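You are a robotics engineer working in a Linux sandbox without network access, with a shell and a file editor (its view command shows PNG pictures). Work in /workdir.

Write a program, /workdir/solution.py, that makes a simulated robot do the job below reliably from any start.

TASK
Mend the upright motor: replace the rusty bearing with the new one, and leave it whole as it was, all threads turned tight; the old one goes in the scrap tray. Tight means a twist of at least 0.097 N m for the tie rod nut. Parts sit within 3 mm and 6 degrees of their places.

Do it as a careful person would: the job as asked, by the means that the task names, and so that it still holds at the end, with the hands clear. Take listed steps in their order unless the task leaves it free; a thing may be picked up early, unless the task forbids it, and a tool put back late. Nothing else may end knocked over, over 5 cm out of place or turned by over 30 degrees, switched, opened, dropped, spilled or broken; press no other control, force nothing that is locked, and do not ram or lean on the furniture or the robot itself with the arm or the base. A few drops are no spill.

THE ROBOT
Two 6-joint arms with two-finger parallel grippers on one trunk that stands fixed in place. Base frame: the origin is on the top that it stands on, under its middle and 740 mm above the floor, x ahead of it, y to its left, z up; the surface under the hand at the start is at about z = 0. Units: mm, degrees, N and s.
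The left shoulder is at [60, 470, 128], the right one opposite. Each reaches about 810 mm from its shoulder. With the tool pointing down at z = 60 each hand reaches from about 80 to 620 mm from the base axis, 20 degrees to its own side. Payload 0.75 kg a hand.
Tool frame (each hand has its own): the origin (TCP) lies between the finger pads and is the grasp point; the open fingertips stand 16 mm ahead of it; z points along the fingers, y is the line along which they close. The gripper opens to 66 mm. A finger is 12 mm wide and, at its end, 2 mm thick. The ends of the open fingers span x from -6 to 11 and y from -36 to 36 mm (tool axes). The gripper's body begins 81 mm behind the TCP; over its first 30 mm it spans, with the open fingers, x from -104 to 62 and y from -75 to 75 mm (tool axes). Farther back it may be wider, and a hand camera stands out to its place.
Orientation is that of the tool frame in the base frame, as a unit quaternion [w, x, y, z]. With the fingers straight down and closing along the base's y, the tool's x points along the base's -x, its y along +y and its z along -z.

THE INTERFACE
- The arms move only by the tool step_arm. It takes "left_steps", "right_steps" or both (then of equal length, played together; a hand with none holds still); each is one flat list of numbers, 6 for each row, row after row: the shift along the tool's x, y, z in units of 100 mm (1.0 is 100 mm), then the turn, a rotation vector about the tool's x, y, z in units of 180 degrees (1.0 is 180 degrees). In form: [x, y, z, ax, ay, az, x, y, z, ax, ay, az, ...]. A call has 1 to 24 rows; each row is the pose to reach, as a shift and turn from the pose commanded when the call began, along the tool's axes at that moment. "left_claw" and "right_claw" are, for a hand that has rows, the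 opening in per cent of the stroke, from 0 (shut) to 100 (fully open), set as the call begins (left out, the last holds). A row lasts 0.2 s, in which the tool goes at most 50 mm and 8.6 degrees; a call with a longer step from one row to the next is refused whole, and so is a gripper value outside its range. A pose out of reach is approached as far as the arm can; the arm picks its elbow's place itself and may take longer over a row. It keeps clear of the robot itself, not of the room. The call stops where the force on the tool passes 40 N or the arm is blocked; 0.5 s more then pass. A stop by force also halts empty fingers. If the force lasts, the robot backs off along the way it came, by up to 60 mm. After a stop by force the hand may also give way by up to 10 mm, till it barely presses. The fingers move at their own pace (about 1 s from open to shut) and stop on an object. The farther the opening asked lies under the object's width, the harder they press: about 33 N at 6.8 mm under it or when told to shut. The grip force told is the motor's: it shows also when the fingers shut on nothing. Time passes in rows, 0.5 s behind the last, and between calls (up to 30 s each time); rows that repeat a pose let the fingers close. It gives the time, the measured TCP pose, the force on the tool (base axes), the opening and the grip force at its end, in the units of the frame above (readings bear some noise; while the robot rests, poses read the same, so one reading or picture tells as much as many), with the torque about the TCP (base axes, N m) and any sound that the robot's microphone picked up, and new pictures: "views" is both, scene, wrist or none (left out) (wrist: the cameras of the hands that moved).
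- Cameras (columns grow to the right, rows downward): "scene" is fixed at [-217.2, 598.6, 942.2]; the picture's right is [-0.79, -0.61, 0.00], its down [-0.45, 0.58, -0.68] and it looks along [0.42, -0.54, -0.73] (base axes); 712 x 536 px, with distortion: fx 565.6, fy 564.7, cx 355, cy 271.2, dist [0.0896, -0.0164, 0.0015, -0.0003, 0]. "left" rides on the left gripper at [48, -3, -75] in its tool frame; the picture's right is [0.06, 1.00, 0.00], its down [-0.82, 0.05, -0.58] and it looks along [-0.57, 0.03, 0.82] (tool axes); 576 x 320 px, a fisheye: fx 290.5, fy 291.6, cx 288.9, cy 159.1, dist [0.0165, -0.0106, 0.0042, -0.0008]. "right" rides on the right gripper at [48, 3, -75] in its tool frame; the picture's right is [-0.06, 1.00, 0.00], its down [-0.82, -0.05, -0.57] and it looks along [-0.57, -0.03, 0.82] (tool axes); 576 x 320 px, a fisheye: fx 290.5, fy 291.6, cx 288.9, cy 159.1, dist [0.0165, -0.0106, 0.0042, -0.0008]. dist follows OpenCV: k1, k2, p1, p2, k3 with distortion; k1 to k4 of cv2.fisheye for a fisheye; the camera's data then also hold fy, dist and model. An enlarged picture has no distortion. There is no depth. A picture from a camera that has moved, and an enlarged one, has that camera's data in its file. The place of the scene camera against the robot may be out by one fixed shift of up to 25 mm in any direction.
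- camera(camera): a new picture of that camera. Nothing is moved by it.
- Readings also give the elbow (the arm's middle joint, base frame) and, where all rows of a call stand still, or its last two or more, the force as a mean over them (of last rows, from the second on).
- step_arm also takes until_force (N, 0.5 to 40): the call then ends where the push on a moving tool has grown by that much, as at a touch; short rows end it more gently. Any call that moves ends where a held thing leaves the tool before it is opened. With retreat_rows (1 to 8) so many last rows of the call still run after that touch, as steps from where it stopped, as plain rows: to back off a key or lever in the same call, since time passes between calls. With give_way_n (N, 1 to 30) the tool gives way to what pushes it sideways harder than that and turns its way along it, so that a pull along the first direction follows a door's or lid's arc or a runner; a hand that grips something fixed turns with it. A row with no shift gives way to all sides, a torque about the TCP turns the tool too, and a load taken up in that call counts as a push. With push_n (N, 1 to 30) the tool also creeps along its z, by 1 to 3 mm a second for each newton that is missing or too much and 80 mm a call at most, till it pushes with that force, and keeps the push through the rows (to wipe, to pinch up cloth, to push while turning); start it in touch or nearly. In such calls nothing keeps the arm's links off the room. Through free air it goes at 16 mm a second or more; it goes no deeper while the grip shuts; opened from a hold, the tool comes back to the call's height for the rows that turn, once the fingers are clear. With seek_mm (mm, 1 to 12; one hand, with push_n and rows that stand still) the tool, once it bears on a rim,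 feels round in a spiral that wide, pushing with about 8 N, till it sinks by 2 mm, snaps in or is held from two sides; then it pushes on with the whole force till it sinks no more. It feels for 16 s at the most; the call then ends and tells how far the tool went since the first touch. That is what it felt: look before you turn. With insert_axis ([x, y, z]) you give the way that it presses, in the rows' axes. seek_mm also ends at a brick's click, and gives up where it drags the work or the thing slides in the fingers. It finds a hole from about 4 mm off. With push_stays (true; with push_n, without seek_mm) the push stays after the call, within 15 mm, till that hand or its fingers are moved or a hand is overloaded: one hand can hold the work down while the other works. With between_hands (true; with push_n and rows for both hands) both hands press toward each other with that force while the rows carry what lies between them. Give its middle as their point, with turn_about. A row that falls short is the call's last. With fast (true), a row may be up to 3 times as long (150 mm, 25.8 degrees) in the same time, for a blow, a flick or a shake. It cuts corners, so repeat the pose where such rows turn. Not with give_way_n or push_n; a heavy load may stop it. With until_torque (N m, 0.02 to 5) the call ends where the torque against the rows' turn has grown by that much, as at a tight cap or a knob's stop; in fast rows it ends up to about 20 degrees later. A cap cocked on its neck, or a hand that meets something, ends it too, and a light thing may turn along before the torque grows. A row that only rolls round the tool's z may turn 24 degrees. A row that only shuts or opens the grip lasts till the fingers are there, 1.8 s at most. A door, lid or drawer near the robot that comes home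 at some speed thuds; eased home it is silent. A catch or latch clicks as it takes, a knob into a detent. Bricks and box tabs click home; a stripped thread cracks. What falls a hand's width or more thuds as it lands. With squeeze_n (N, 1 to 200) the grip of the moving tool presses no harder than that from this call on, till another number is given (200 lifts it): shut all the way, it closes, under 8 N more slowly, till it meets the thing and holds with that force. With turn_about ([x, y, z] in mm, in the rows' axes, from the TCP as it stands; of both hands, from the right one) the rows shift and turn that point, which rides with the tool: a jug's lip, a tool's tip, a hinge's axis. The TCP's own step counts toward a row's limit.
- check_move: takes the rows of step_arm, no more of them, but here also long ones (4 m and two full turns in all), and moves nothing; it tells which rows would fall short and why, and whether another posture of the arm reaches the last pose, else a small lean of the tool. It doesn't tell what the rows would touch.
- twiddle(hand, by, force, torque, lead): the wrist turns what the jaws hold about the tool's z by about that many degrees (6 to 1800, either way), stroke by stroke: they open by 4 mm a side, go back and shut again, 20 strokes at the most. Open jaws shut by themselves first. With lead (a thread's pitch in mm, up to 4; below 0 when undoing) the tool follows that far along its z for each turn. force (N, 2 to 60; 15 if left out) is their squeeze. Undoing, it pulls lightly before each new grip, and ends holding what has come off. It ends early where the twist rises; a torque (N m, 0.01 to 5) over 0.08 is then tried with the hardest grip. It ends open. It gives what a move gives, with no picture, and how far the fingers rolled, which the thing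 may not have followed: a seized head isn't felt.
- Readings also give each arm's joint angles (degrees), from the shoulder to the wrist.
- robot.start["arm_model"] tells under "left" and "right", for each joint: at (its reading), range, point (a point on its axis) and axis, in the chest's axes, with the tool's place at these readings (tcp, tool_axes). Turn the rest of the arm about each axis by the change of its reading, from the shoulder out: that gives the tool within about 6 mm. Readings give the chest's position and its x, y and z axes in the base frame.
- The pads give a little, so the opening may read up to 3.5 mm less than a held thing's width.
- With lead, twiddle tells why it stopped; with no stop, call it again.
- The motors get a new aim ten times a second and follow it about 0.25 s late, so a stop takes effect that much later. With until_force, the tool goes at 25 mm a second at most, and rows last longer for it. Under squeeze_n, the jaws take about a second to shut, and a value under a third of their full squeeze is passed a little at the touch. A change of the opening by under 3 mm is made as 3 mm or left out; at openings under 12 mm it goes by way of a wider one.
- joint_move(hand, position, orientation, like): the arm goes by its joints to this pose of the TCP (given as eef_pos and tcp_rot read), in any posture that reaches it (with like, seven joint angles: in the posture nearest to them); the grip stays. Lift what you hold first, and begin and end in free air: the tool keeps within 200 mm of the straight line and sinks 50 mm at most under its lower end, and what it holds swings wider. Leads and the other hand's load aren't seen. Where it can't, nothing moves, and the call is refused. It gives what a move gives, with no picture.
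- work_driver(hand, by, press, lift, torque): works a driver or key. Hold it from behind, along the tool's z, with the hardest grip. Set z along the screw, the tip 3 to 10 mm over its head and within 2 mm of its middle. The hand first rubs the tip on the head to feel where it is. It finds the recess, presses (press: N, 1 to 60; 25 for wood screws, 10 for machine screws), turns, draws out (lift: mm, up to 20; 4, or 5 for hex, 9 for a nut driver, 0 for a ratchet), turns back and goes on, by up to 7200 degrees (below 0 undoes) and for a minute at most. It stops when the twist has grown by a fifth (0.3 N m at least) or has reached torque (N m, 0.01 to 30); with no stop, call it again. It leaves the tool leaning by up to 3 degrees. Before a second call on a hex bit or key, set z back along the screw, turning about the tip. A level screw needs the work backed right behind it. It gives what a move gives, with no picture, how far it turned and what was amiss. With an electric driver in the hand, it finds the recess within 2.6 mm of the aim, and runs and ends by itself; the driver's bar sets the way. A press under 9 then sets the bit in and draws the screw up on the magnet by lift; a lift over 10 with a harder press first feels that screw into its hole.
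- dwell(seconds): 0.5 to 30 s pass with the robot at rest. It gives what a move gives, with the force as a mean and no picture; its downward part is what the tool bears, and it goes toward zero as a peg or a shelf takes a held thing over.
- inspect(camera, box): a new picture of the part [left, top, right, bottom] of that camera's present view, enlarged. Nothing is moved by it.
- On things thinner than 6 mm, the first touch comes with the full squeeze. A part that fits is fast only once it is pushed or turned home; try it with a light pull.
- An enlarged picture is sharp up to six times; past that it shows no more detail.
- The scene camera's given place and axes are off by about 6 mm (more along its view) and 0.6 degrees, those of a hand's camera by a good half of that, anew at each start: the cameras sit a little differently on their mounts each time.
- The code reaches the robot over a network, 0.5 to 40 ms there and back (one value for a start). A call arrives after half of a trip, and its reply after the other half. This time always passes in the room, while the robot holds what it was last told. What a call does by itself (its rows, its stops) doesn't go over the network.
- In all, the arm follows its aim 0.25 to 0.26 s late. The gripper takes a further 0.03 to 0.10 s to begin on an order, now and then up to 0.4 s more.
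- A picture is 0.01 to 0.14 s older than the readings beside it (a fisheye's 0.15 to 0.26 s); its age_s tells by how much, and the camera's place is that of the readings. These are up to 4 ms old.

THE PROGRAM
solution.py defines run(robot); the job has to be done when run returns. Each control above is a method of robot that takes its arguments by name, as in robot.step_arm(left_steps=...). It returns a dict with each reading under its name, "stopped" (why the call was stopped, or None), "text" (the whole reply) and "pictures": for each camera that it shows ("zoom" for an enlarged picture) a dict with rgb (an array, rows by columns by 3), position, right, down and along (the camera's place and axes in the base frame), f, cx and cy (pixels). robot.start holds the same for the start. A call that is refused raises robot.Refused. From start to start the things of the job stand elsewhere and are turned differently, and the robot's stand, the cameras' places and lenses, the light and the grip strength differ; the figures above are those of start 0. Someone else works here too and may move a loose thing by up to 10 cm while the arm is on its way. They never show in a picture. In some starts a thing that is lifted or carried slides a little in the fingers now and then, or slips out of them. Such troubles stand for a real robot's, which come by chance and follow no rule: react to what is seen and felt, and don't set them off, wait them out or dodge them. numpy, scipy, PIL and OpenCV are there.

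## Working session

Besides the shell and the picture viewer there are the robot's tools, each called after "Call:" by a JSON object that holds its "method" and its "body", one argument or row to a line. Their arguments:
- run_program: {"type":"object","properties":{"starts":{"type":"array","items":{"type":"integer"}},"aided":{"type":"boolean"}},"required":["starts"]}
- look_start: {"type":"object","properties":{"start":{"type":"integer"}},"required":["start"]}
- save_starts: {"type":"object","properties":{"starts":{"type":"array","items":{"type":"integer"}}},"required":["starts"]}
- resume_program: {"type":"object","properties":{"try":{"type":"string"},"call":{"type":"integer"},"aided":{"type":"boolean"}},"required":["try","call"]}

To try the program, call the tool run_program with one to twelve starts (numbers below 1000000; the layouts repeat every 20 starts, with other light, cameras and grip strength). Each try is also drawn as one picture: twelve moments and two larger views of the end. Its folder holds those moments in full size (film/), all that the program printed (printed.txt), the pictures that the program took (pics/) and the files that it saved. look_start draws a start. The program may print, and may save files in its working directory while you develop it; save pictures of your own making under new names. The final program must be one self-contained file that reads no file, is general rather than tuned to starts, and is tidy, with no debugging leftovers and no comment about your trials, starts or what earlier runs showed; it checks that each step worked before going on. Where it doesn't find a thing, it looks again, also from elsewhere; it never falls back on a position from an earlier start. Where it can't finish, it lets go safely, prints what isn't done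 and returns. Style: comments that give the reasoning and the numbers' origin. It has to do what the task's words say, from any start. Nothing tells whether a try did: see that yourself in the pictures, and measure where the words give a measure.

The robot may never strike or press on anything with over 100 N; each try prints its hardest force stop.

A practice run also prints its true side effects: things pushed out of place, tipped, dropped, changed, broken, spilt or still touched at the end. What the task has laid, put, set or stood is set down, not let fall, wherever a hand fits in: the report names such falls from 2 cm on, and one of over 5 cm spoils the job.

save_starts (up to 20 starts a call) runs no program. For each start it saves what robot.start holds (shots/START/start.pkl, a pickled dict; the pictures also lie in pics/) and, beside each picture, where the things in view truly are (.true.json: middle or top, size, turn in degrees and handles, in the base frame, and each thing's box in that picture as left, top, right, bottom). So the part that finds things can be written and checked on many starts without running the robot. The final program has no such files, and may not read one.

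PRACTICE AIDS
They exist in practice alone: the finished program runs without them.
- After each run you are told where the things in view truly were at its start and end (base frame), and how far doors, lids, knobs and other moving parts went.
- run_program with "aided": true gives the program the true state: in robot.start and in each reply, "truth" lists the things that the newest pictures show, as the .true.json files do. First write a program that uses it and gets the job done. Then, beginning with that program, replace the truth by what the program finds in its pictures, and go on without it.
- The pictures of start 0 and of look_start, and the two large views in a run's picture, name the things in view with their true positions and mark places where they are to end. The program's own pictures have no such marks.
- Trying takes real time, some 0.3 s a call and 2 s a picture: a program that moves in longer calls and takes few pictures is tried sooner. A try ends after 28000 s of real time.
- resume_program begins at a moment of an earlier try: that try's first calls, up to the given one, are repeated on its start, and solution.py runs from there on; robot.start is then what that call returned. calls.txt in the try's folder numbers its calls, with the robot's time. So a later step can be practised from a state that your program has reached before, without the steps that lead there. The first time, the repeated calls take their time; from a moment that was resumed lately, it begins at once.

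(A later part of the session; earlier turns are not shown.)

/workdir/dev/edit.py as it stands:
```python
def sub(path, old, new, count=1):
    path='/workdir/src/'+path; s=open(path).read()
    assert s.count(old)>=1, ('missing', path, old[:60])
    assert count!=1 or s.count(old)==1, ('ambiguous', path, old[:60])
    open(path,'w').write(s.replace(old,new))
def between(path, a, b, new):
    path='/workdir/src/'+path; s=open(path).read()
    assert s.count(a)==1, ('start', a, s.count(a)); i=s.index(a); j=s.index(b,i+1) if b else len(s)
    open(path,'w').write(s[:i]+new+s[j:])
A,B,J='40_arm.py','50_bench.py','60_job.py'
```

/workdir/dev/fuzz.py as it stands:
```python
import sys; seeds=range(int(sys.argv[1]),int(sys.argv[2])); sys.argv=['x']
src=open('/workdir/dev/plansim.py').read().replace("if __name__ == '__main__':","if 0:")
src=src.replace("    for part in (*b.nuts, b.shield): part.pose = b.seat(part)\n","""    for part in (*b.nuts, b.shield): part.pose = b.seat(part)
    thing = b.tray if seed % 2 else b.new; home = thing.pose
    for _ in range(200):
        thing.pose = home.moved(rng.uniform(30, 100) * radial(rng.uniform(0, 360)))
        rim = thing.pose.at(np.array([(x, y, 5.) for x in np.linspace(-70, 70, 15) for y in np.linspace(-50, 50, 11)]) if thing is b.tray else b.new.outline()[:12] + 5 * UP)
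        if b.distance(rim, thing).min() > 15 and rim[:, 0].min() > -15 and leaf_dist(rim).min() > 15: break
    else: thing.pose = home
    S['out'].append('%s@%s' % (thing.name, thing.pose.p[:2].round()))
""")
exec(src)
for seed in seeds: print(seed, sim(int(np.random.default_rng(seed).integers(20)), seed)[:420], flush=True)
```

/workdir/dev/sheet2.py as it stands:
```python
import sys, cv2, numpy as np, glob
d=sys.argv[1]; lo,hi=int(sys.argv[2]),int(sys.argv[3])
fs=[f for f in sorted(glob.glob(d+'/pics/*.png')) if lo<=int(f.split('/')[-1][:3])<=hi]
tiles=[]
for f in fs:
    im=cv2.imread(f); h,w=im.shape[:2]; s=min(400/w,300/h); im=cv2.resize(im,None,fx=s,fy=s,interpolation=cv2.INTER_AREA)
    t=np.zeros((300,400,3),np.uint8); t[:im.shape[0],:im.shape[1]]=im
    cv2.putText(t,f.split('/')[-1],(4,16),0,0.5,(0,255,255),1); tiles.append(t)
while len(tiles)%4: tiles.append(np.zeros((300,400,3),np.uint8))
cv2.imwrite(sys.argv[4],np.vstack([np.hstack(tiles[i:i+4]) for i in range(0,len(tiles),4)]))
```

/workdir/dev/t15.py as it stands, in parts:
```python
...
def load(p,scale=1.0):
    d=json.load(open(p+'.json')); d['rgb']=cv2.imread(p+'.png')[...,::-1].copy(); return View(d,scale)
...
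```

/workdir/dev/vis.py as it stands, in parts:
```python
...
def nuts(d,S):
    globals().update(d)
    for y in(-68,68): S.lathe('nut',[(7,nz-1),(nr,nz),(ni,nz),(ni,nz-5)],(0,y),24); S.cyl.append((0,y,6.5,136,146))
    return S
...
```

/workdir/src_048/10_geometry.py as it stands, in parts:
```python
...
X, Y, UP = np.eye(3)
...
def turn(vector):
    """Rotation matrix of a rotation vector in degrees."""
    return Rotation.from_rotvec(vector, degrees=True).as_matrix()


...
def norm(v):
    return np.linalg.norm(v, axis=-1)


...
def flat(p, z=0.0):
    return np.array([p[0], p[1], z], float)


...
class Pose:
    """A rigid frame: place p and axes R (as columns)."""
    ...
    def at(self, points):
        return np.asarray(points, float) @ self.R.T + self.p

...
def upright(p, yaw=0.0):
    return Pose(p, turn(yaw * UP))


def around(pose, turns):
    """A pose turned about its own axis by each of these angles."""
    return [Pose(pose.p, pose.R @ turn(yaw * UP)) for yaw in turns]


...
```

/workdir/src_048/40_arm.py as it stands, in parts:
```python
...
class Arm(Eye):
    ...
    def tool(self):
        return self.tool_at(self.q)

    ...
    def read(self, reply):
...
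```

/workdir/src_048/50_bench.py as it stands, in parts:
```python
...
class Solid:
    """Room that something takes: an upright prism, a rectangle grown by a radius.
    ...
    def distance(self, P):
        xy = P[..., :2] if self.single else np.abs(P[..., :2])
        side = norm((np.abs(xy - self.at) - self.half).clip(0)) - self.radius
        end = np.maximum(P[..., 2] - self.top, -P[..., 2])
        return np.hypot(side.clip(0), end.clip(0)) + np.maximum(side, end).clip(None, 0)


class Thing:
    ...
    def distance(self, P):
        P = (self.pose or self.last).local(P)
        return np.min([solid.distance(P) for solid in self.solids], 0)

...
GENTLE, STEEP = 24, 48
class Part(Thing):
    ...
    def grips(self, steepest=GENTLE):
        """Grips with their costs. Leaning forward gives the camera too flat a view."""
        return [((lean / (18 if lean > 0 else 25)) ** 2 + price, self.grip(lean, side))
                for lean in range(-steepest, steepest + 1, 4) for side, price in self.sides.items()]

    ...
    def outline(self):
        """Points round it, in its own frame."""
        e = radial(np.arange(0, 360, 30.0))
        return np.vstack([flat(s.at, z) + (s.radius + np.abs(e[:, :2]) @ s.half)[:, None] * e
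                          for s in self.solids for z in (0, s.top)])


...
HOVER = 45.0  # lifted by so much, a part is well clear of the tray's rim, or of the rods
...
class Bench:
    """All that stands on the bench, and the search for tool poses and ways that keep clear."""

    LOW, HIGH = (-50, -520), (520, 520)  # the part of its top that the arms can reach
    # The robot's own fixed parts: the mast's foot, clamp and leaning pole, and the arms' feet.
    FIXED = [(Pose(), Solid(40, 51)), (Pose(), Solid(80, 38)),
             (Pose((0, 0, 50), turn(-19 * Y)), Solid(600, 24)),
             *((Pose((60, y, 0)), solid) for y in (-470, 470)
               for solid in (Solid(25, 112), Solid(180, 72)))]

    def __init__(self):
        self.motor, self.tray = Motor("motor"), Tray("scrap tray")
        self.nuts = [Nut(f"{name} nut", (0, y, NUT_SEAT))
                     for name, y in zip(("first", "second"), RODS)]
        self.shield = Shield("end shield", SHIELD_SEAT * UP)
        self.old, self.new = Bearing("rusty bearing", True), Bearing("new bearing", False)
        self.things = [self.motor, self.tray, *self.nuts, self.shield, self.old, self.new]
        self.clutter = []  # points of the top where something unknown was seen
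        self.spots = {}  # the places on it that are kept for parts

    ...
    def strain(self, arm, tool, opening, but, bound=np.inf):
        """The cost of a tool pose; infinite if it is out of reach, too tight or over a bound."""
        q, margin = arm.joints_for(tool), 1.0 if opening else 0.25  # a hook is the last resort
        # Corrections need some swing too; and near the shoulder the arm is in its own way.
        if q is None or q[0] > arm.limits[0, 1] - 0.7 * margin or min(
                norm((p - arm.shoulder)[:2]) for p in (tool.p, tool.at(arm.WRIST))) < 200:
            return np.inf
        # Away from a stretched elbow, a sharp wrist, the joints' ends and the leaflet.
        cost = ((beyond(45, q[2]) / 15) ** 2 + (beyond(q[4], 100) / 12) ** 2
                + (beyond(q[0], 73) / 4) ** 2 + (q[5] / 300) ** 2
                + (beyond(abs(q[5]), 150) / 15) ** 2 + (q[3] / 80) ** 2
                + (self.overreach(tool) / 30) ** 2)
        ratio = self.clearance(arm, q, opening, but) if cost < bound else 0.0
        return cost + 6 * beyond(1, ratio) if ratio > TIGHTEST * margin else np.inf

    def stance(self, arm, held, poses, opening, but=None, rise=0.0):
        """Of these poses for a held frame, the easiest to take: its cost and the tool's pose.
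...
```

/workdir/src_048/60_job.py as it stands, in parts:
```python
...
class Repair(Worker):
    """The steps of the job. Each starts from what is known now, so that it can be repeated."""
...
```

```bash
cd /workdir; pkill -f fuzz.py; python3 - <<'E'
exec(open('/workdir/dev/edit.py').read())
between(B,"    # The robot's own fixed parts","    def __init__(self):\n        self.motor, self.tray",'''    # The robot's own fixed parts: the mast's foot, clamp and leaning pole, and the arms' feet.
    # Those narrow above their plates, but check_move lets the hand come little nearer there.
    FIXED = [(Pose(), Solid(40, 51)), (Pose(), Solid(80, 38)),
             (Pose((0, 0, 50), turn(-19 * Y)), Solid(600, 24)),
             *((Pose((60, y, 0)), Solid(180, 112)) for y in (-470, 470))]

''')
sub(B,'''        # Corrections need some swing too; and near the shoulder the arm is in its own way.
        if q is None or q[0] > arm.limits[0, 1] - 0.7 * margin or min(
                norm((p - arm.shoulder)[:2]) for p in (tool.p, tool.at(arm.WRIST))) < 200:
            return np.inf
''','''        # Corrections need some swing too; and a wrist near the shoulder meets its own arm.
        if (q is None or q[0] > arm.limits[0, 1] - 0.7 * margin
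                or norm((tool.at(arm.WRIST) - arm.shoulder)[:2]) < 200):
            return np.inf
''')
E
cat > dev/reachmap.py <<'E'
exec(open('/workdir/dev/lib.py').read())
class Fake:
    def __init__(s, k): s.start = pickle.load(open(f'/workdir/shots/{k}/start.pkl', 'rb'))
job = Repair(Fake(0)); b = job.bench; kind = sys.argv[1]; mx, my, tx, ty = map(float, sys.argv[2:6])
b.motor.pose = upright(flat((mx, my))); b.tray.pose = upright(flat((tx, ty)), -90)
part = {'nut': b.nuts[0], 'bearing': b.new, 'shield': b.shield}[kind]; rng = np.random.default_rng(0)
ys = np.arange(480, -481, -20)
print(kind, sys.argv[2:], '  y from 480 to -480')
for x in range(330, -31, -20):
    row = ''
    for y in ys:
        part.pose = upright(flat((x, y)), rng.uniform(0, 360))
        if b.distance(part.pose.at(part.outline()) * [1, 1, 0] + 5 * UP, part).min() < 1 or b.distance(flat((x, y), 2)[None], part)[0] < 1: row += '# '; continue
        ok = None
        for price, held in sorted(part.grips(STEEP), key=by_cost):
            for arm in sorted(job.arms, key=lambda a: abs(a.shoulder[1] - y)):
                if b.stance(arm, held, around(part.pose, part.alike), part.opening, part, HOVER)[1]: ok = price; break
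            if ok is not None: break
        row += 'X ' if ok is None else '. ' if ok < 1.5 else 'o '
    print('%4d %s' % (x, row), flush=True)
E
(python3 dev/reachmap.py nut 200 100 250 -200 > /tmp/m1.txt; python3 dev/reachmap.py shield 200 100 250 -200 > /tmp/m3.txt) & python3 dev/reachmap.py bearing 200 100 250 -200 > /tmp/m2.txt; wait; cat /tmp/m1.txt /tmp/m2.txt /tmp/m3.txt
```

```text
nut ['200', '100', '250', '-200']   y from 480 to -480
 330 . . . . . . . . . . . . . . . . . . . . . . . . . . . . . . . . . . . . . . . . . . . . . . . . . 
 310 . . . . . . . . . . . . . . . . . . . . . . . . . . . . . . . o . . o X X o . . . . . . . . . . . 
 290 . . . . . . . . . . . . . . . # # # # # # # # # . . . . . . o # # # # # # # . . . . . . . . . . . 
 270 . . . . . . . . . . . . . . . # # # # # # # # # . . . . . . o # # # # # # # X . . . . . . . . . . 
 250 . . . . . . . . . . . . . . . # # # # # # # # # . . . . . . X # # # # # # # . . . . . . . . . . . 
 230 . . . . . . . . . . . . . . . # # # # # # # # # o . . . . . X # # # # # # # o . . . . . . . . . . 
 210 . . . . . . . . . . . . . . o # # # # # # # # # o . . . . . o # # # # # # # X . . . . . . . . . . 
 190 . . . . . . . . . . . . . . . # # # # # # # # # X . . . . . . . X X X . X . . . . . . . . . . . o 
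 170 # # # X . . . . . . . . . . . # # # # # # # # # . . . . . . . . . . . . . . . . . . . . . X # # # 
 150 # # # # # o . . . . . . . . . # # # # # # # # # . . . . . . . . . . . . . . . . . . . o # # # # # 
 130 # # # # # # o . . . . . . . . # # # # # # # # # X o . . . . . . . . . . . . . . . . . # # # # # # 
 110 # # # # # # X . . . . . . . . # # # # # # # # # o o . . . . . . . . . . . . . . . . X # # # # # # 
  90 # # # # # # # . . o . . . . . o o X X X X X X X X . . . . . . . . . . . . . . o . o # # # # # # # 
  70 # # # # # # # o o o o . . . . . o X X X X X X X o o . . . . . . . . . . . . . o X X # # # # # # # 
  50 # # # # # # # o X o o o . . X X X X X X X X X # # # o o o o o . . . . . . . o . X o # # # # # # # 
  30 # # # # # # # X X X o . o . o o X X X X X X # # # # # X o o o o o o o . o . . o X X # # # # # # # 
  10 # # # # # # X X X X X X o o X X X X X X X X # # # # # X X X X o o o o o o X o X X X X # # # # # # 
 -10 # # # # # # X X X X o X o X o X X X X X X X # # # # # X X X X X X X X o o o X X X X X # # # # # # 
 -30 # # # # # X X X X X X X o X X X X X X X X X # # # # # X X X X X X X X X X X X X X X X X # # # # # 
bearing ['200', '100', '250', '-200']   y from 480 to -480
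 330 . . . . . . . . . . . . . . . . . . . . . . . . . . . . . . . . . . . . . . . . . . . . . . . . . 
 310 . . . . . . . . . . . . . . . . . . . . . . . . . . . . . . # # # # # # # # # . . . . . . . . . . 
 290 . . . . . . . . . . . . . . . # # # # # # # # # # . . . . . # # # # # # # # # . . . . . . . . . . 
 270 . . . . . . . . . . . . . . # # # # # # # # # # # . . . . . # # # # # # # # # . . . . . . . . . . 
 250 . . . . . . . . . . . . . . # # # # # # # # # # # . . . . . # # # # # # # # # . . . . . . . . . . 
 230 . . . . . . . . . . . . . . # # # # # # # # # # # . . . . . # # # # # # # # # . . . . . . . . . . 
 210 . . . . . . . . . . . . . . # # # # # # # # # # # . . . . . # # # # # # # # # . . . . . . . . . . 
 190 . . . . . . . . . . . . . . # # # # # # # # # # # . . . . . . # # # # # # # # . . . . . . . . # . 
 170 # # # # # . . . . . . . . . # # # # # # # # # # # . . . . . . . . . . . . . . . . . . . . # # # # 
 150 # # # # # # . . . . . . . . # # # # # # # # # # # . . . . . . . . . . . . . . . . . . # # # # # # 
 130 # # # # # # . . . . . . . . # # # # # # # # # # # . . . . . . . . . . . . . . . . . # # # # # # # 
 110 # # # # # # # . . . . . . . # # # # # # # # # # X . . . . . . . . . . . . . . . . . # # # # # # # 
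  90 # # # # # # # X . . . . . . . X X X X X X X X X o . . . . . . . . . . . . . . . . . # # # # # # # 
  70 # # # # # # # . . . . . . . . . . X X X X X X X o o . . . . . . . . . . . . . . . # # # # # # # # 
  50 # # # # # # # X o . . . . . . . o X X X X X # # # # # o o . . . . . . . . . . . . X # # # # # # # 
  30 # # # # # # # X o o . . . . . o o X X X X # # # # # # # o o o o o . . . . . . o o X # # # # # # # 
  10 # # # # # # # X X o o o o o o o o X X X X # # # # # # # o o o o o o o o o o o o o X # # # # # # # 
 -10 # # # # # # X X X o o o o o o o o X X X X # # # # # # # X X X o o o o o o o o o X X # # # # # # # 
 -30 # # # # # # X X X X o o o o o X X X X X X # # # # # # # X X X X X X X o o o X X X X X # # # # # # 
shield ['200', '100', '250', '-200']   y from 480 to -480
 330 . . . . . . . . . . . . . . # # # # # # # # # # # . . . . # # # . # # # # . # # # . . . . . . . . 
 310 . . . . . . . . . . . . . # # # # # # # # # # # # # . . . . # # # # # # # # # # # . . . . . . . . 
 290 . . . . . . . . . . . . . # # # # # # # # # # # # # . . # # # # # # # # # # # # # . . . . . . . . 
 270 . . . . . . . . . . . . # # # # # # # # # # # # # # # . # # # # # # # # # # # # # # . . . . . . . 
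 250 . . . . . . . . . . . . # # # # # # # # # # # # # # # # # . # # # # # # # # # # # . . . . . . . . 
 230 # # . . . . . . . . . . # # # # # # # # # # # # # # # . # # # # # # # # # # # # # . . . . # . . . 
 210 # # # # # . . . . . . . # # # # # # # # # # # # # # # # # # # # # # # # # # # # # . . . # # # # # 
 190 # # # # # # # . . . . . # # # # # # # # # # # # # # # . # # # # # # # # # # # # . # # # # # # # # 
 170 # # # # # # # . . . . # # # # # # # # # # # # # # # # . # # # # # # # # # . . # . . # # # # # # # 
 150 # # # # # # # # # . . . # # # # # # # # # # # # # # # # . # . # # # # # # # # . . # # # # # # # # 
 130 # # # # # # # # # . . . # # # # # # # # # # # # # # # . . # . . . . . . . # . # # # # # # # # # # 
 110 # # # # # # # # # # . . . # # # # # # # # # # # # # # . . . . . . . . . . . . # # # # # # # # # # 
  90 # # # # # # # # # o . . # # # # # # # # # # # # # # # . # . . . . . . . . . . # # # # # # # # # # 
  70 # # # # # # # # # o o . . . . # # # # # # # # # # # # # # . o . . . . . . . . o # # # # # # # # # 
  50 # # # # # # # # # o o o . o X X # X X # # # # # # # # # # o . . o o o . . . o o # # # # # # # # # 
  30 # # # # # # # # # # o o o o o o o X X # # # # # # # # # # # o o o o o o o o o # # # # # # # # # # 
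  10 # # # # # # # # # X X X o o X X X X X # # # # # # # # # # # o o o o o o o o o X # # # # # # # # # 
 -10 # # # # # # # # # X o X o X o X X X X # # # # # # # # # # # X X X X o o o o X o # # # # # # # # # 
 -30 # # # # # # # # # X X X o o o X X X X # # # # # # # # # # # X X X X X o X o X X # # # # # # # # # 
```

```bash
cd /workdir; for s in 74 73 70; do ls runs/048_start$s/pics/*.png | xargs -n1 basename | cut -c1-5 | awk '$0+0>300 && $0+0<520' | tr '\n' ' '; echo; done; python3 dev/sheet2.py runs/048_start74 325 385 /tmp/s74.png;  python3 dev/sheet2.py runs/048_start73 300 405 /tmp/s73.png
```

```text
312_r 317_r 318_r 321_r 327_r 331_r 341_r 342_z 345_r 356_r 357_z 361_r 368_z 373_r 374_z 382_z 387_z 393_z 397_r 398_z 409_z 427_r 428_z 436_l 441_l 442_z 450_r 459_r 463_r 488_r 498_r 499_r 507_z 516_z 
308_l 312_l 313_l 317_l 323_l 334_l 335_z 342_r 343_z 346_r 351_z 354_r 355_z 367_r 368_z 371_z 397_z 402_r 403_z 416_z 431_r 432_z 440_l 446_l 447_z 451_l 456_l 461_l 474_l 483_l 484_l 488_z 504_z 508_l 509_z 
303_r 304_r 307_r 324_r 329_r 339_r 340_z 343_r 347_z 353_r 354_z 361_z 369_z 377_z 380_z 384_l 385_z 392_z 402_l 403_z 407_l 412_l 413_z 421_r 426_r 430_r 439_r 448_r 449_r 456_z 466_z 470_l 471_z 477_z 494_l 495_z 505_l 506_z 515_l 516_z 
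```

View /tmp/s74.png

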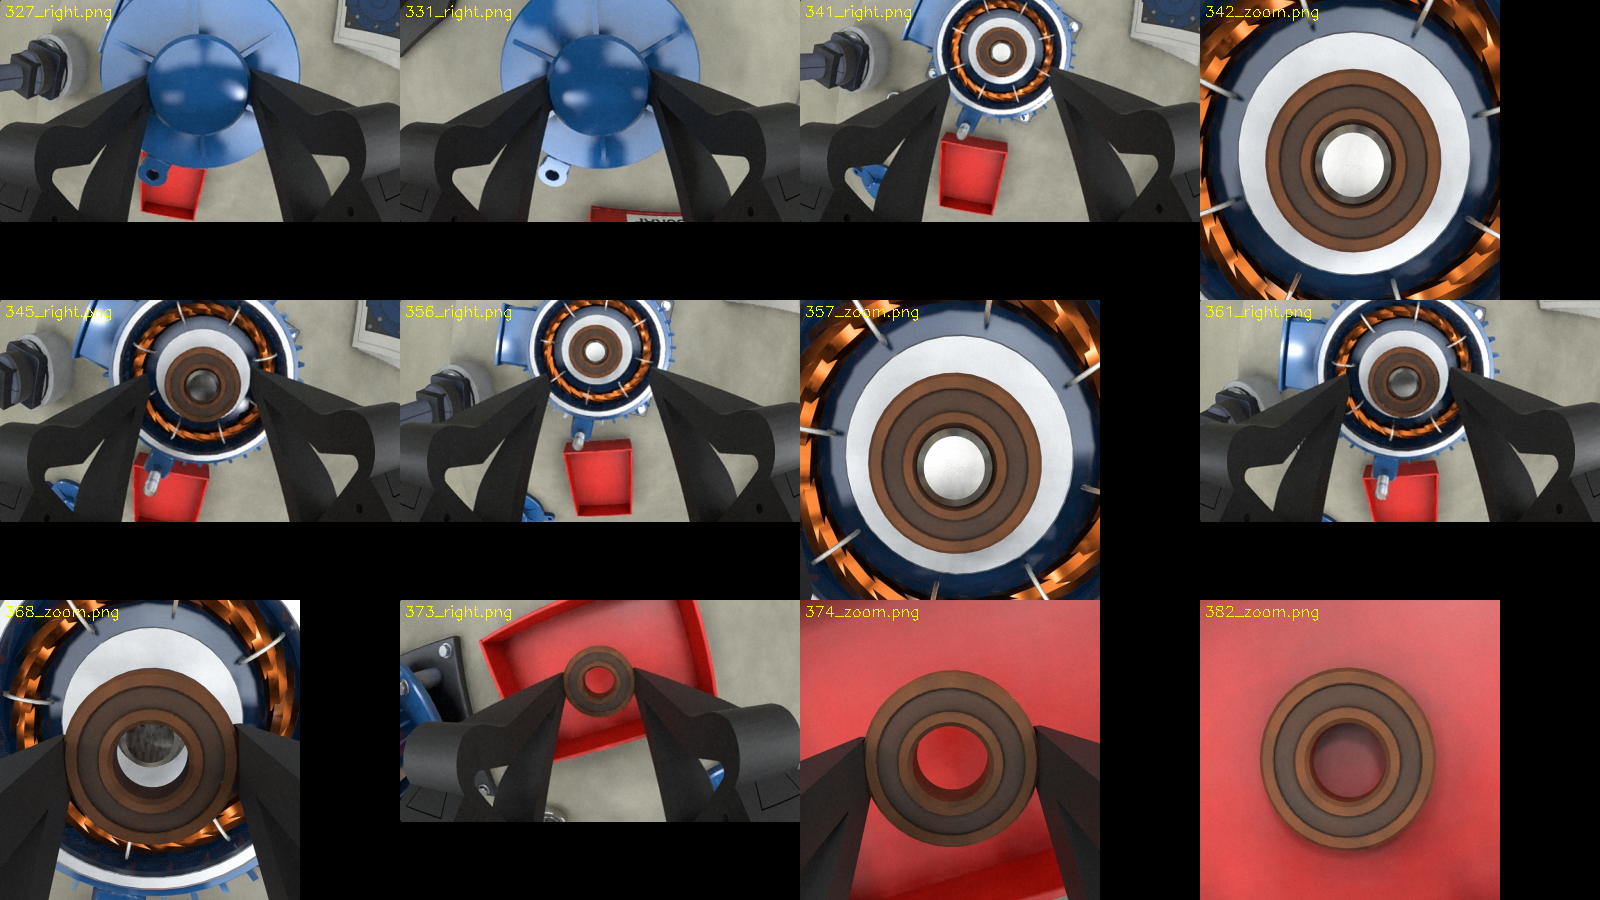

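View /tmp/s73.png

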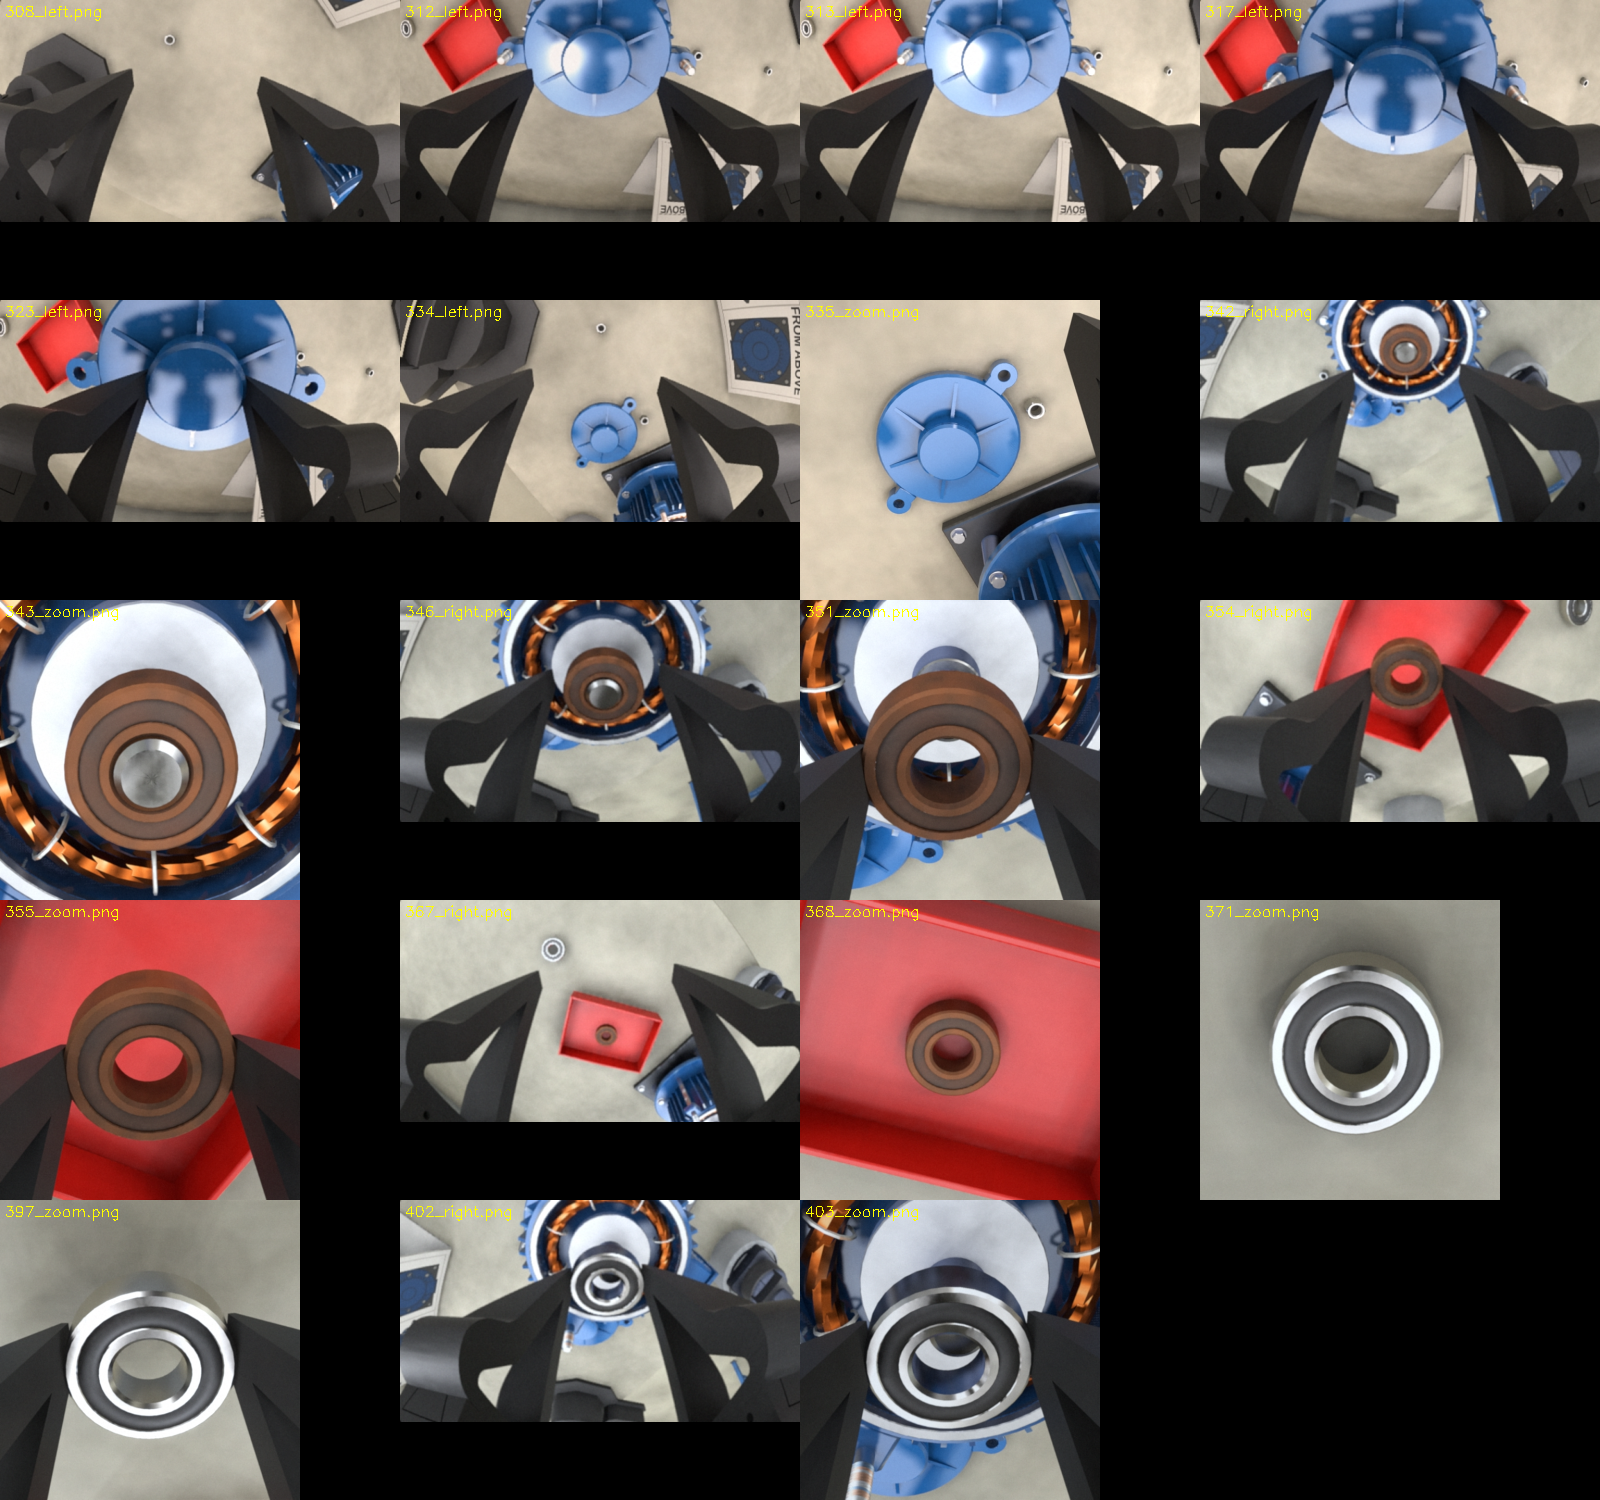

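```bash
cd /workdir; ls; wc -l src/*; grep -n "sides" src/*.py
```

```text
__pycache__
dev
pics
runs
shots
solution.py
src
src_031
src_035
src_036
src_040
src_041
src_048
start0
   13 src/00_header.py
  116 src/10_geometry.py
  192 src/20_shapes.py
  217 src/30_vision.py
  324 src/40_arm.py
  431 src/50_bench.py
  664 src/60_job.py
 1957 total
src/20_shapes.py:12:        self.rows, self.sides, self.cylinders, self.boxes = (
src/20_shapes.py:14:            for name in ("rows", "sides", "cylinders", "boxes"))
src/20_shapes.py:35:        for x, y, r, z0, z1, n in self.sides:  # outlines of round sides depend on the eye
src/20_shapes.py:108:        s.sides.append((0, y, 4, 54, 110, 10))
src/20_shapes.py:124:    s.sides += [(0, y, 4, 127, 146, 8) for y in RODS]
src/20_shapes.py:134:    s.sides += [(0, 0, 23.5, foot + 16, foot + 24, 4), (0, 0, 56, foot + 1, foot + 8, 3)]
src/20_shapes.py:151:    s.sides.append((0, 0, 17.5, foot + 2, foot + 9, 3))
src/50_bench.py:128:    sides = {0: 0.0}  # the ways round to grip it, where that makes a difference, with their costs
src/50_bench.py:148:                for lean in range(-steepest, steepest + 1, 4) for side, price in self.sides.items()]
src/50_bench.py:207:    sides = {side: abs(wrap(side, 180)) / 90 for side in range(0, 360, 60)}  # best, both lugs show
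src/60_job.py:426:        """Views of the motor from several sides tell the errors of an arm's readings.
```

```bash
cd /workdir; cat src/00_header.py src/10_geometry.py src/20_shapes.py
```

```text
"""Mends the upright motor: its rusty bearing goes into the scrap tray, the new one takes its place.

The order is the leaflet's: tie rod nuts off, end shield off, bearings changed, shield on, nuts
tight. Three ideas carry the program.

- Things are found by fitting models of their edges to pictures, since the cameras give no depth.
- The arms' readings are out by millimetres and degrees, while the parts need about 1 mm. So the
  hand cameras keep sighting the motor, which stands fixed, and that puts the readings right.
- Nothing is taken on trust: a part is looked at before it is gripped, in the fingers and in its
  seat. After a mishap the hand lets go safely, the part is searched for and the step is repeated.

Units are mm, degrees, N and N m; places are in the robot's base frame unless noted otherwise.
"""
from contextlib import suppress
from functools import lru_cache, partial
from itertools import product
from operator import itemgetter

import cv2
import numpy as np
from scipy.optimize import least_squares
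from scipy.spatial.transform import Rotation

X, Y, UP = np.eye(3)
by_cost = itemgetter(0)  # options are tuples that begin with their cost


class Trouble(Exception):
    """A step did not work and could not be put right."""


# ---------------------------------------------------------------- geometry

def turn(vector):
    """Rotation matrix of a rotation vector in degrees."""
    return Rotation.from_rotvec(vector, degrees=True).as_matrix()


def angles(matrix):
    """Rotation vector, in degrees, of a rotation matrix."""
    return Rotation.from_matrix(matrix).as_rotvec(degrees=True)


def norm(v):
    return np.linalg.norm(v, axis=-1)


def unit(v):
    return v / norm(v)[..., None]


def radial(degrees):
    a = np.radians(degrees)
    return np.stack([np.cos(a), np.sin(a), 0 * a], -1)


def beyond(value, limit):
    return max(0.0, value - limit)


def heading(v):
    return np.degrees(np.arctan2(v[1], v[0]))


def wrap(a, period=360):
    return (a + period / 2) % period - period / 2


def flat(p, z=0.0):
    return np.array([p[0], p[1], z], float)


def downward(yaw, lean=0.0):
    """Tool axes with the fingers down and the hand camera looking towards `yaw`.

    A positive lean swings the fingertips towards `yaw`, the wrist away from it.
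    """
    return turn(yaw * UP) @ np.diag([-1.0, 1.0, -1.0]) @ turn(-lean * Y)


class Pose:
    """A rigid frame: place p and axes R (as columns)."""

    def __init__(self, p=(0, 0, 0), R=np.eye(3)):
        self.p, self.R = np.array(p, float), np.array(R, float)

    def __matmul__(self, other):
        return Pose(self.at(other.p), self.R @ other.R)

    def at(self, points):
        return np.asarray(points, float) @ self.R.T + self.p

    def local(self, points):
        return (np.asarray(points, float) - self.p) @ self.R

    def inverse(self):
        return Pose(-self.p @ self.R, self.R.T)

    def moved(self, shift):
        return Pose(self.p + shift, self.R)

    def nudged(self, x, pivot):
        """Turned by x[3:] about the pivot, then shifted by x[:3]."""
        Q = turn(x[3:])
        return Pose(pivot + Q @ (self.p - pivot) + x[:3], Q @ self.R)

    def gap(self, other):
        """Shift and turn that lead from this pose to the other."""
        return np.r_[other.p - self.p, angles(other.R @ self.R.T)]

    @property
    def yaw(self):
        return heading(self.R[:, 0])

    @property
    def tilt(self):
        return np.degrees(np.arccos(min(1.0, abs(self.R[2, 2]))))


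def upright(p, yaw=0.0):
    return Pose(p, turn(yaw * UP))


def around(pose, turns):
    """A pose turned about its own axis by each of these angles."""
    return [Pose(pose.p, pose.R @ turn(yaw * UP)) for yaw in turns]


ANY_WAY = np.arange(0, 360, 15)


# ---------------------------------------------------------------- shapes

class Shape:
    """Points on the edges of a body, and the solids that can hide them.

    Each edge row holds a point, its tangent and the normals of the two faces that meet there.
    """

    def __init__(self, *parts):
        self.rows, self.sides, self.cylinders, self.boxes = (
            sum((getattr(part, name) for part in parts), [])
            for name in ("rows", "sides", "cylinders", "boxes"))

    def add(self, *fields):
        self.rows.append(np.stack(np.broadcast_arrays(*fields), 1).astype(float))

    def line(self, a, b, face1, face2, n):
        a, b = np.array(a, float), np.array(b, float)
        self.add(a + (b - a) * ((np.arange(n) + 0.5) / n)[:, None], unit(b - a), face1, face2)

    def lathe(self, profile, n, at=(0, 0), foot=0.0, arc=(0, 360)):
        """Circles at the corners of an (r, z) profile that runs up outside, then inward."""
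        profile = np.array(profile, float) + (0, foot)
        run = unit(np.diff(profile, axis=0))
        e = radial(arc[0] + (np.arange(n) + 0.5) * (arc[1] - arc[0]) / n)
        for i in range(1, len(profile) - 1):
            faces = [dz * e - dr * UP for dr, dz in run[i - 1:i + 1]]
            self.add(flat(at, profile[i, 1]) + profile[i, 0] * e, np.cross(UP, e), *faces)

    def seen_from(self, eye):
        """Points and tangents of the edges that an eye at this place can see."""
        rows = list(self.rows)
        for x, y, r, z0, z1, n in self.sides:  # outlines of round sides depend on the eye
            d = eye[:2] - (x, y)
            half = np.degrees(np.arccos(min(1, r / norm(d))))
            for e in radial(heading(d) + np.array([-half, half])):
                P = flat((x, y)) + r * e + np.linspace(z0, z1, n)[:, None] * UP
                rows.append(np.stack(np.broadcast_arrays(P, UP, eye - P, eye - P), 1))
        rows = np.concatenate(rows)
        to_eye = unit(eye - rows[:, 0])
        rows = rows[np.einsum("nfk,nk->nf", rows[:, 2:], to_eye).max(1) > 0.05]
        rows = rows[~self.hides(rows[:, 0], eye)]
        return rows[:, 0], rows[:, 1]

    def hides(self, P, eye):
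        """Whether the way from each point to the eye cuts through over 0.8 mm of a solid."""
        D = unit(eye - P)
        hidden = np.zeros(len(P), bool)

        def slab(o, d, low, high):
            d = np.where(np.abs(d) < 1e-9, 1e-9, d)
            return np.sort([(low - o) / d, (high - o) / d], axis=0)

        for x, y, r, z0, z1 in self.cylinders:
            o = P[:, :2] - (x, y)
            a, b = (D[:, :2] ** 2).sum(1) + 1e-9, (o * D[:, :2]).sum(1)
            h = np.sqrt(np.maximum(b * b - a * ((o * o).sum(1) - r * r), 0))
            t0, t1 = slab(P[:, 2], D[:, 2], z0, z1)
            hidden |= np.minimum(t1, (h - b) / a) > np.maximum(t0, (-h - b) / a).clip(0) + 0.8
        for yaw, low, high in self.boxes:
            Q = turn(yaw * UP)
            t0, t1 = slab(P @ Q, D @ Q, np.array(low), np.array(high))
            hidden |= t1.min(1) > t0.max(1).clip(0) + 0.8
        return hidden


# All dimensions (mm) are measured from enlarged pictures. A part's frame has its origin under
# its middle. The motor's has the tie rods on its y axis and the terminal box at -x.
RODS, ROD_TOP = (68.0, -68.0), 150.0
SHAFT_TOP, BEARING_SEAT = 148.0, 135.0
SHIELD_SEAT, NUT_SEAT = 125.0, 136.0
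PITCH = 1.25  # the nuts are M8
THREAD_START = NUT_SEAT + 6 * PITCH  # a nut is free after six turns, and rests here
TRAY_HALF, TRAY_FLOOR, TRAY_RIM = np.array([70.0, 50.0]), 4.0, 32.0
TIP = 16.0  # the fingertips stand this far ahead of the TCP


def housing_shape():
    s = Shape()
    for e in radial(np.arange(0, 360, 90.0)):
        t = np.cross(UP, e)
        for half, z, *faces in ((82.7, 9.6, UP, e + UP), (84, 8.3, e, e + UP), (84, 0, e, e)):
            s.line(half * e - 80 * t + z * UP, half * e + 80 * t + z * UP, *faces, 30)
        for half, z in ((73.1, 15.0), (52.1, 54.2)):  # bolts of the plate and of the flange
            at = ((e + t) * half)[:2]
            s.lathe([(4.8, z - 1), (4.8, z), (0, z)], 14, at)
            s.lathe([(6.6, z - 6), (6.6, z - 4.8), (0, z - 4.8)], 14, at)
            s.cylinders.append((*at, 4.8, z - 6, z - 0.5))
    s.lathe([(83, 40.1), (84, 40.1), (84, 47.2), (82.5, 48.7), (0, 48.7)], 140)
    s.cylinders += [(0, 0, 83.5, 40, 47.2), (0, 0, 55.7, 48, 122.3)]
    for yaw in range(5, 360, 10):  # cooling fins, left out at the rods and at the box
        if abs(yaw % 180 - 90) < 10 or abs(yaw - 180) < 20:
            continue
        e = radial(float(yaw))
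        t = np.cross(UP, e)
        s.boxes.append((yaw, (50, -1.2, 58), (63.1, 1.2, 118.8)))
        for side in (-1.2 * t, 1.2 * t):
            corner = 63.1 * e + side + 118.8 * UP
            s.line(63.1 * e + side + 58 * UP, corner, e, unit(side), 7)
            s.line(57 * e + side + 121.6 * UP, corner, UP + e / 2, unit(side), 3)
    s.boxes.append((0, (-88.7, -22.7, 62), (-40, 22.7, 111.5)))  # the terminal box
    for x, y, side in ((-89.2, -23.2, -1), (-85.2, 23.2, 1)):
        s.line((x, -22, 113), (x, 22, 113), side * X, UP, 16)
        s.line((-82, y, 112.1), (-60, y, 112.1), side * Y, UP, 10)
    for y in RODS:
        s.sides.append((0, y, 4, 54, 110, 10))
        s.lathe([(4, 147), (2.67, ROD_TOP), (0, ROD_TOP)], 12, (0, y))
        s.cylinders.append((0, y, 3.8, 50, 147))
        s.boxes.append((0, (-8.5, y - 9, 115), (8.5, y + 9, 124.7)))
    return s


def inside_shape():
    """What shows when the shield is off: the housing's rim, the rotor and the shaft."""
    s = Shape()
    s.lathe([(55.9, 120), (55.9, 124.8), (52, 124.8)], 100)
    s.lathe([(52, 125), (52, 127.4), (50.8, 129), (47, 128.8), (47, 120)], 100)
    s.lathe([(26.9, 110), (26.9, 122.6), (0, 122.6)], 70)
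    s.lathe([(10.1, 123), (10.1, BEARING_SEAT), (0, BEARING_SEAT)], 24)
    s.lathe([(7.5, 140), (7.5, 146.4), (6.05, SHAFT_TOP), (0, SHAFT_TOP)], 24)
    s.cylinders += [(0, 0, 9.8, 120, 134.6), (0, 0, 7.2, 120, 146.2)]
    s.sides += [(0, y, 4, 127, 146, 8) for y in RODS]
    return s


def shield_shape(foot=0.0):
    s = Shape()
    s.lathe([(56, 0), (56, 8.8), (54, 10.9), (0, 10.9)], 140, foot=foot)
    s.lathe([(23.5, 15), (23.5, 25.8), (21.5, 28), (0, 28)], 60, foot=foot)  # the hub
    s.cylinders += [(0, 0, r, foot, foot + z)
                    for r, z in ((55.7, 8.8), (53.7, 10.6), (23.2, 25.8), (21.2, 27.7))]
    s.sides += [(0, 0, 23.5, foot + 16, foot + 24, 4), (0, 0, 56, foot + 1, foot + 8, 3)]
    for e in radial(np.arange(0, 360, 60.0)):  # ribs
        for side in (-1.3 * np.cross(UP, e), 1.3 * np.cross(UP, e)):
            s.line(24 * e + side + (foot + 14.6) * UP, 49.7 * e + side + (foot + 11.4) * UP,
                   UP, unit(side), 10)
    for y in RODS:  # lugs
        out = np.sign(y) * 90
        s.lathe([(9.9, 0), (9.9, 10.5), (0, 10.5)], 24, (0, y), foot, (out - 110, out + 110))
        s.cylinders.append((0, y, 9.5, foot, foot + 10))
        s.boxes.append((out, (54, -7, foot), (68, 7, foot + 10.5)))
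    return s


def bearing_shape(foot=0.0):
    s = Shape()
    s.lathe([(16, 0), (17.5, 0.9), (17.5, 10.1), (16, 11)], 60, foot=foot)
    s.lathe([(16, 11), (14.8, 10.9), (10.4, 10.9), (8.4, 11), (7.5, 10)], 48, foot=foot)
    s.sides.append((0, 0, 17.5, foot + 2, foot + 9, 3))
    s.cylinders.append((0, 0, 17.2, foot + 0.5, foot + 10))
    return s


def nut_shape():
    """A hexagon nut with corners on its x axis and a chamfered top."""
    s = Shape()
    s.lathe([(7, 10), (6.35, 10.9), (4.95, 10.9), (4.2, 10.1)], 30)
    for yaw in range(0, 360, 60):
        a, face, b = radial(yaw + np.array([0.0, 30, 60]))
        s.line(7.5 * a, 7.5 * b, face, face, 8)
        s.line(7.5 * a + UP, 7.5 * a + 9 * UP, face, radial(yaw - 30.0), 6)
        for e in (a, b):  # seen from above, only the far corners of the top tell its turn
            s.line(7.5 * e + 9.3 * UP, 3 * e + 3.9 * face + 10.1 * UP, *[UP / 4 - face] * 2, 3)
    s.cylinders.append((0, 0, 6.3, 0, 10))
    return s


def tray_shape():
    s = Shape()
    for yaw in range(0, 360, 90):
        e, t = radial(yaw + np.array([0.0, 90]))
        out, half = TRAY_HALF if yaw % 180 == 0 else TRAY_HALF[::-1]
        for inset, z, *faces in ((0, 0, e, e), (0, TRAY_RIM, e, UP), (3, TRAY_RIM, UP, UP)):
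            middle = (out - inset) * e + z * UP
            s.line(middle - (half - 4) * t, middle + (half - 4) * t, *faces, 30)
        s.line(out * e + half * t, out * e + half * t + TRAY_RIM * UP, e, t, 8)
    return s


def finger_shape(width):
    """Outline of the two fingertips as the hand camera sees it, in the tool's frame."""
    s = Shape()
    for side in (-1, 1):
        def corner(x, y, z):
            return x, side * (width / 2 - 0.09 + y), z
        far, near, outer = corner(-1.58, 0, TIP), corner(8.45, 0, TIP), corner(8.45, 1.59, TIP)
        for a, b, n in ((far, near, 14), (near, outer, 2), (far, corner(-13.09, 3.22, -16), 24),
                        (outer, corner(14.62, 16.27, -16), 24)):
            s.line(a, b, -UP, -UP, n)
    return s
```

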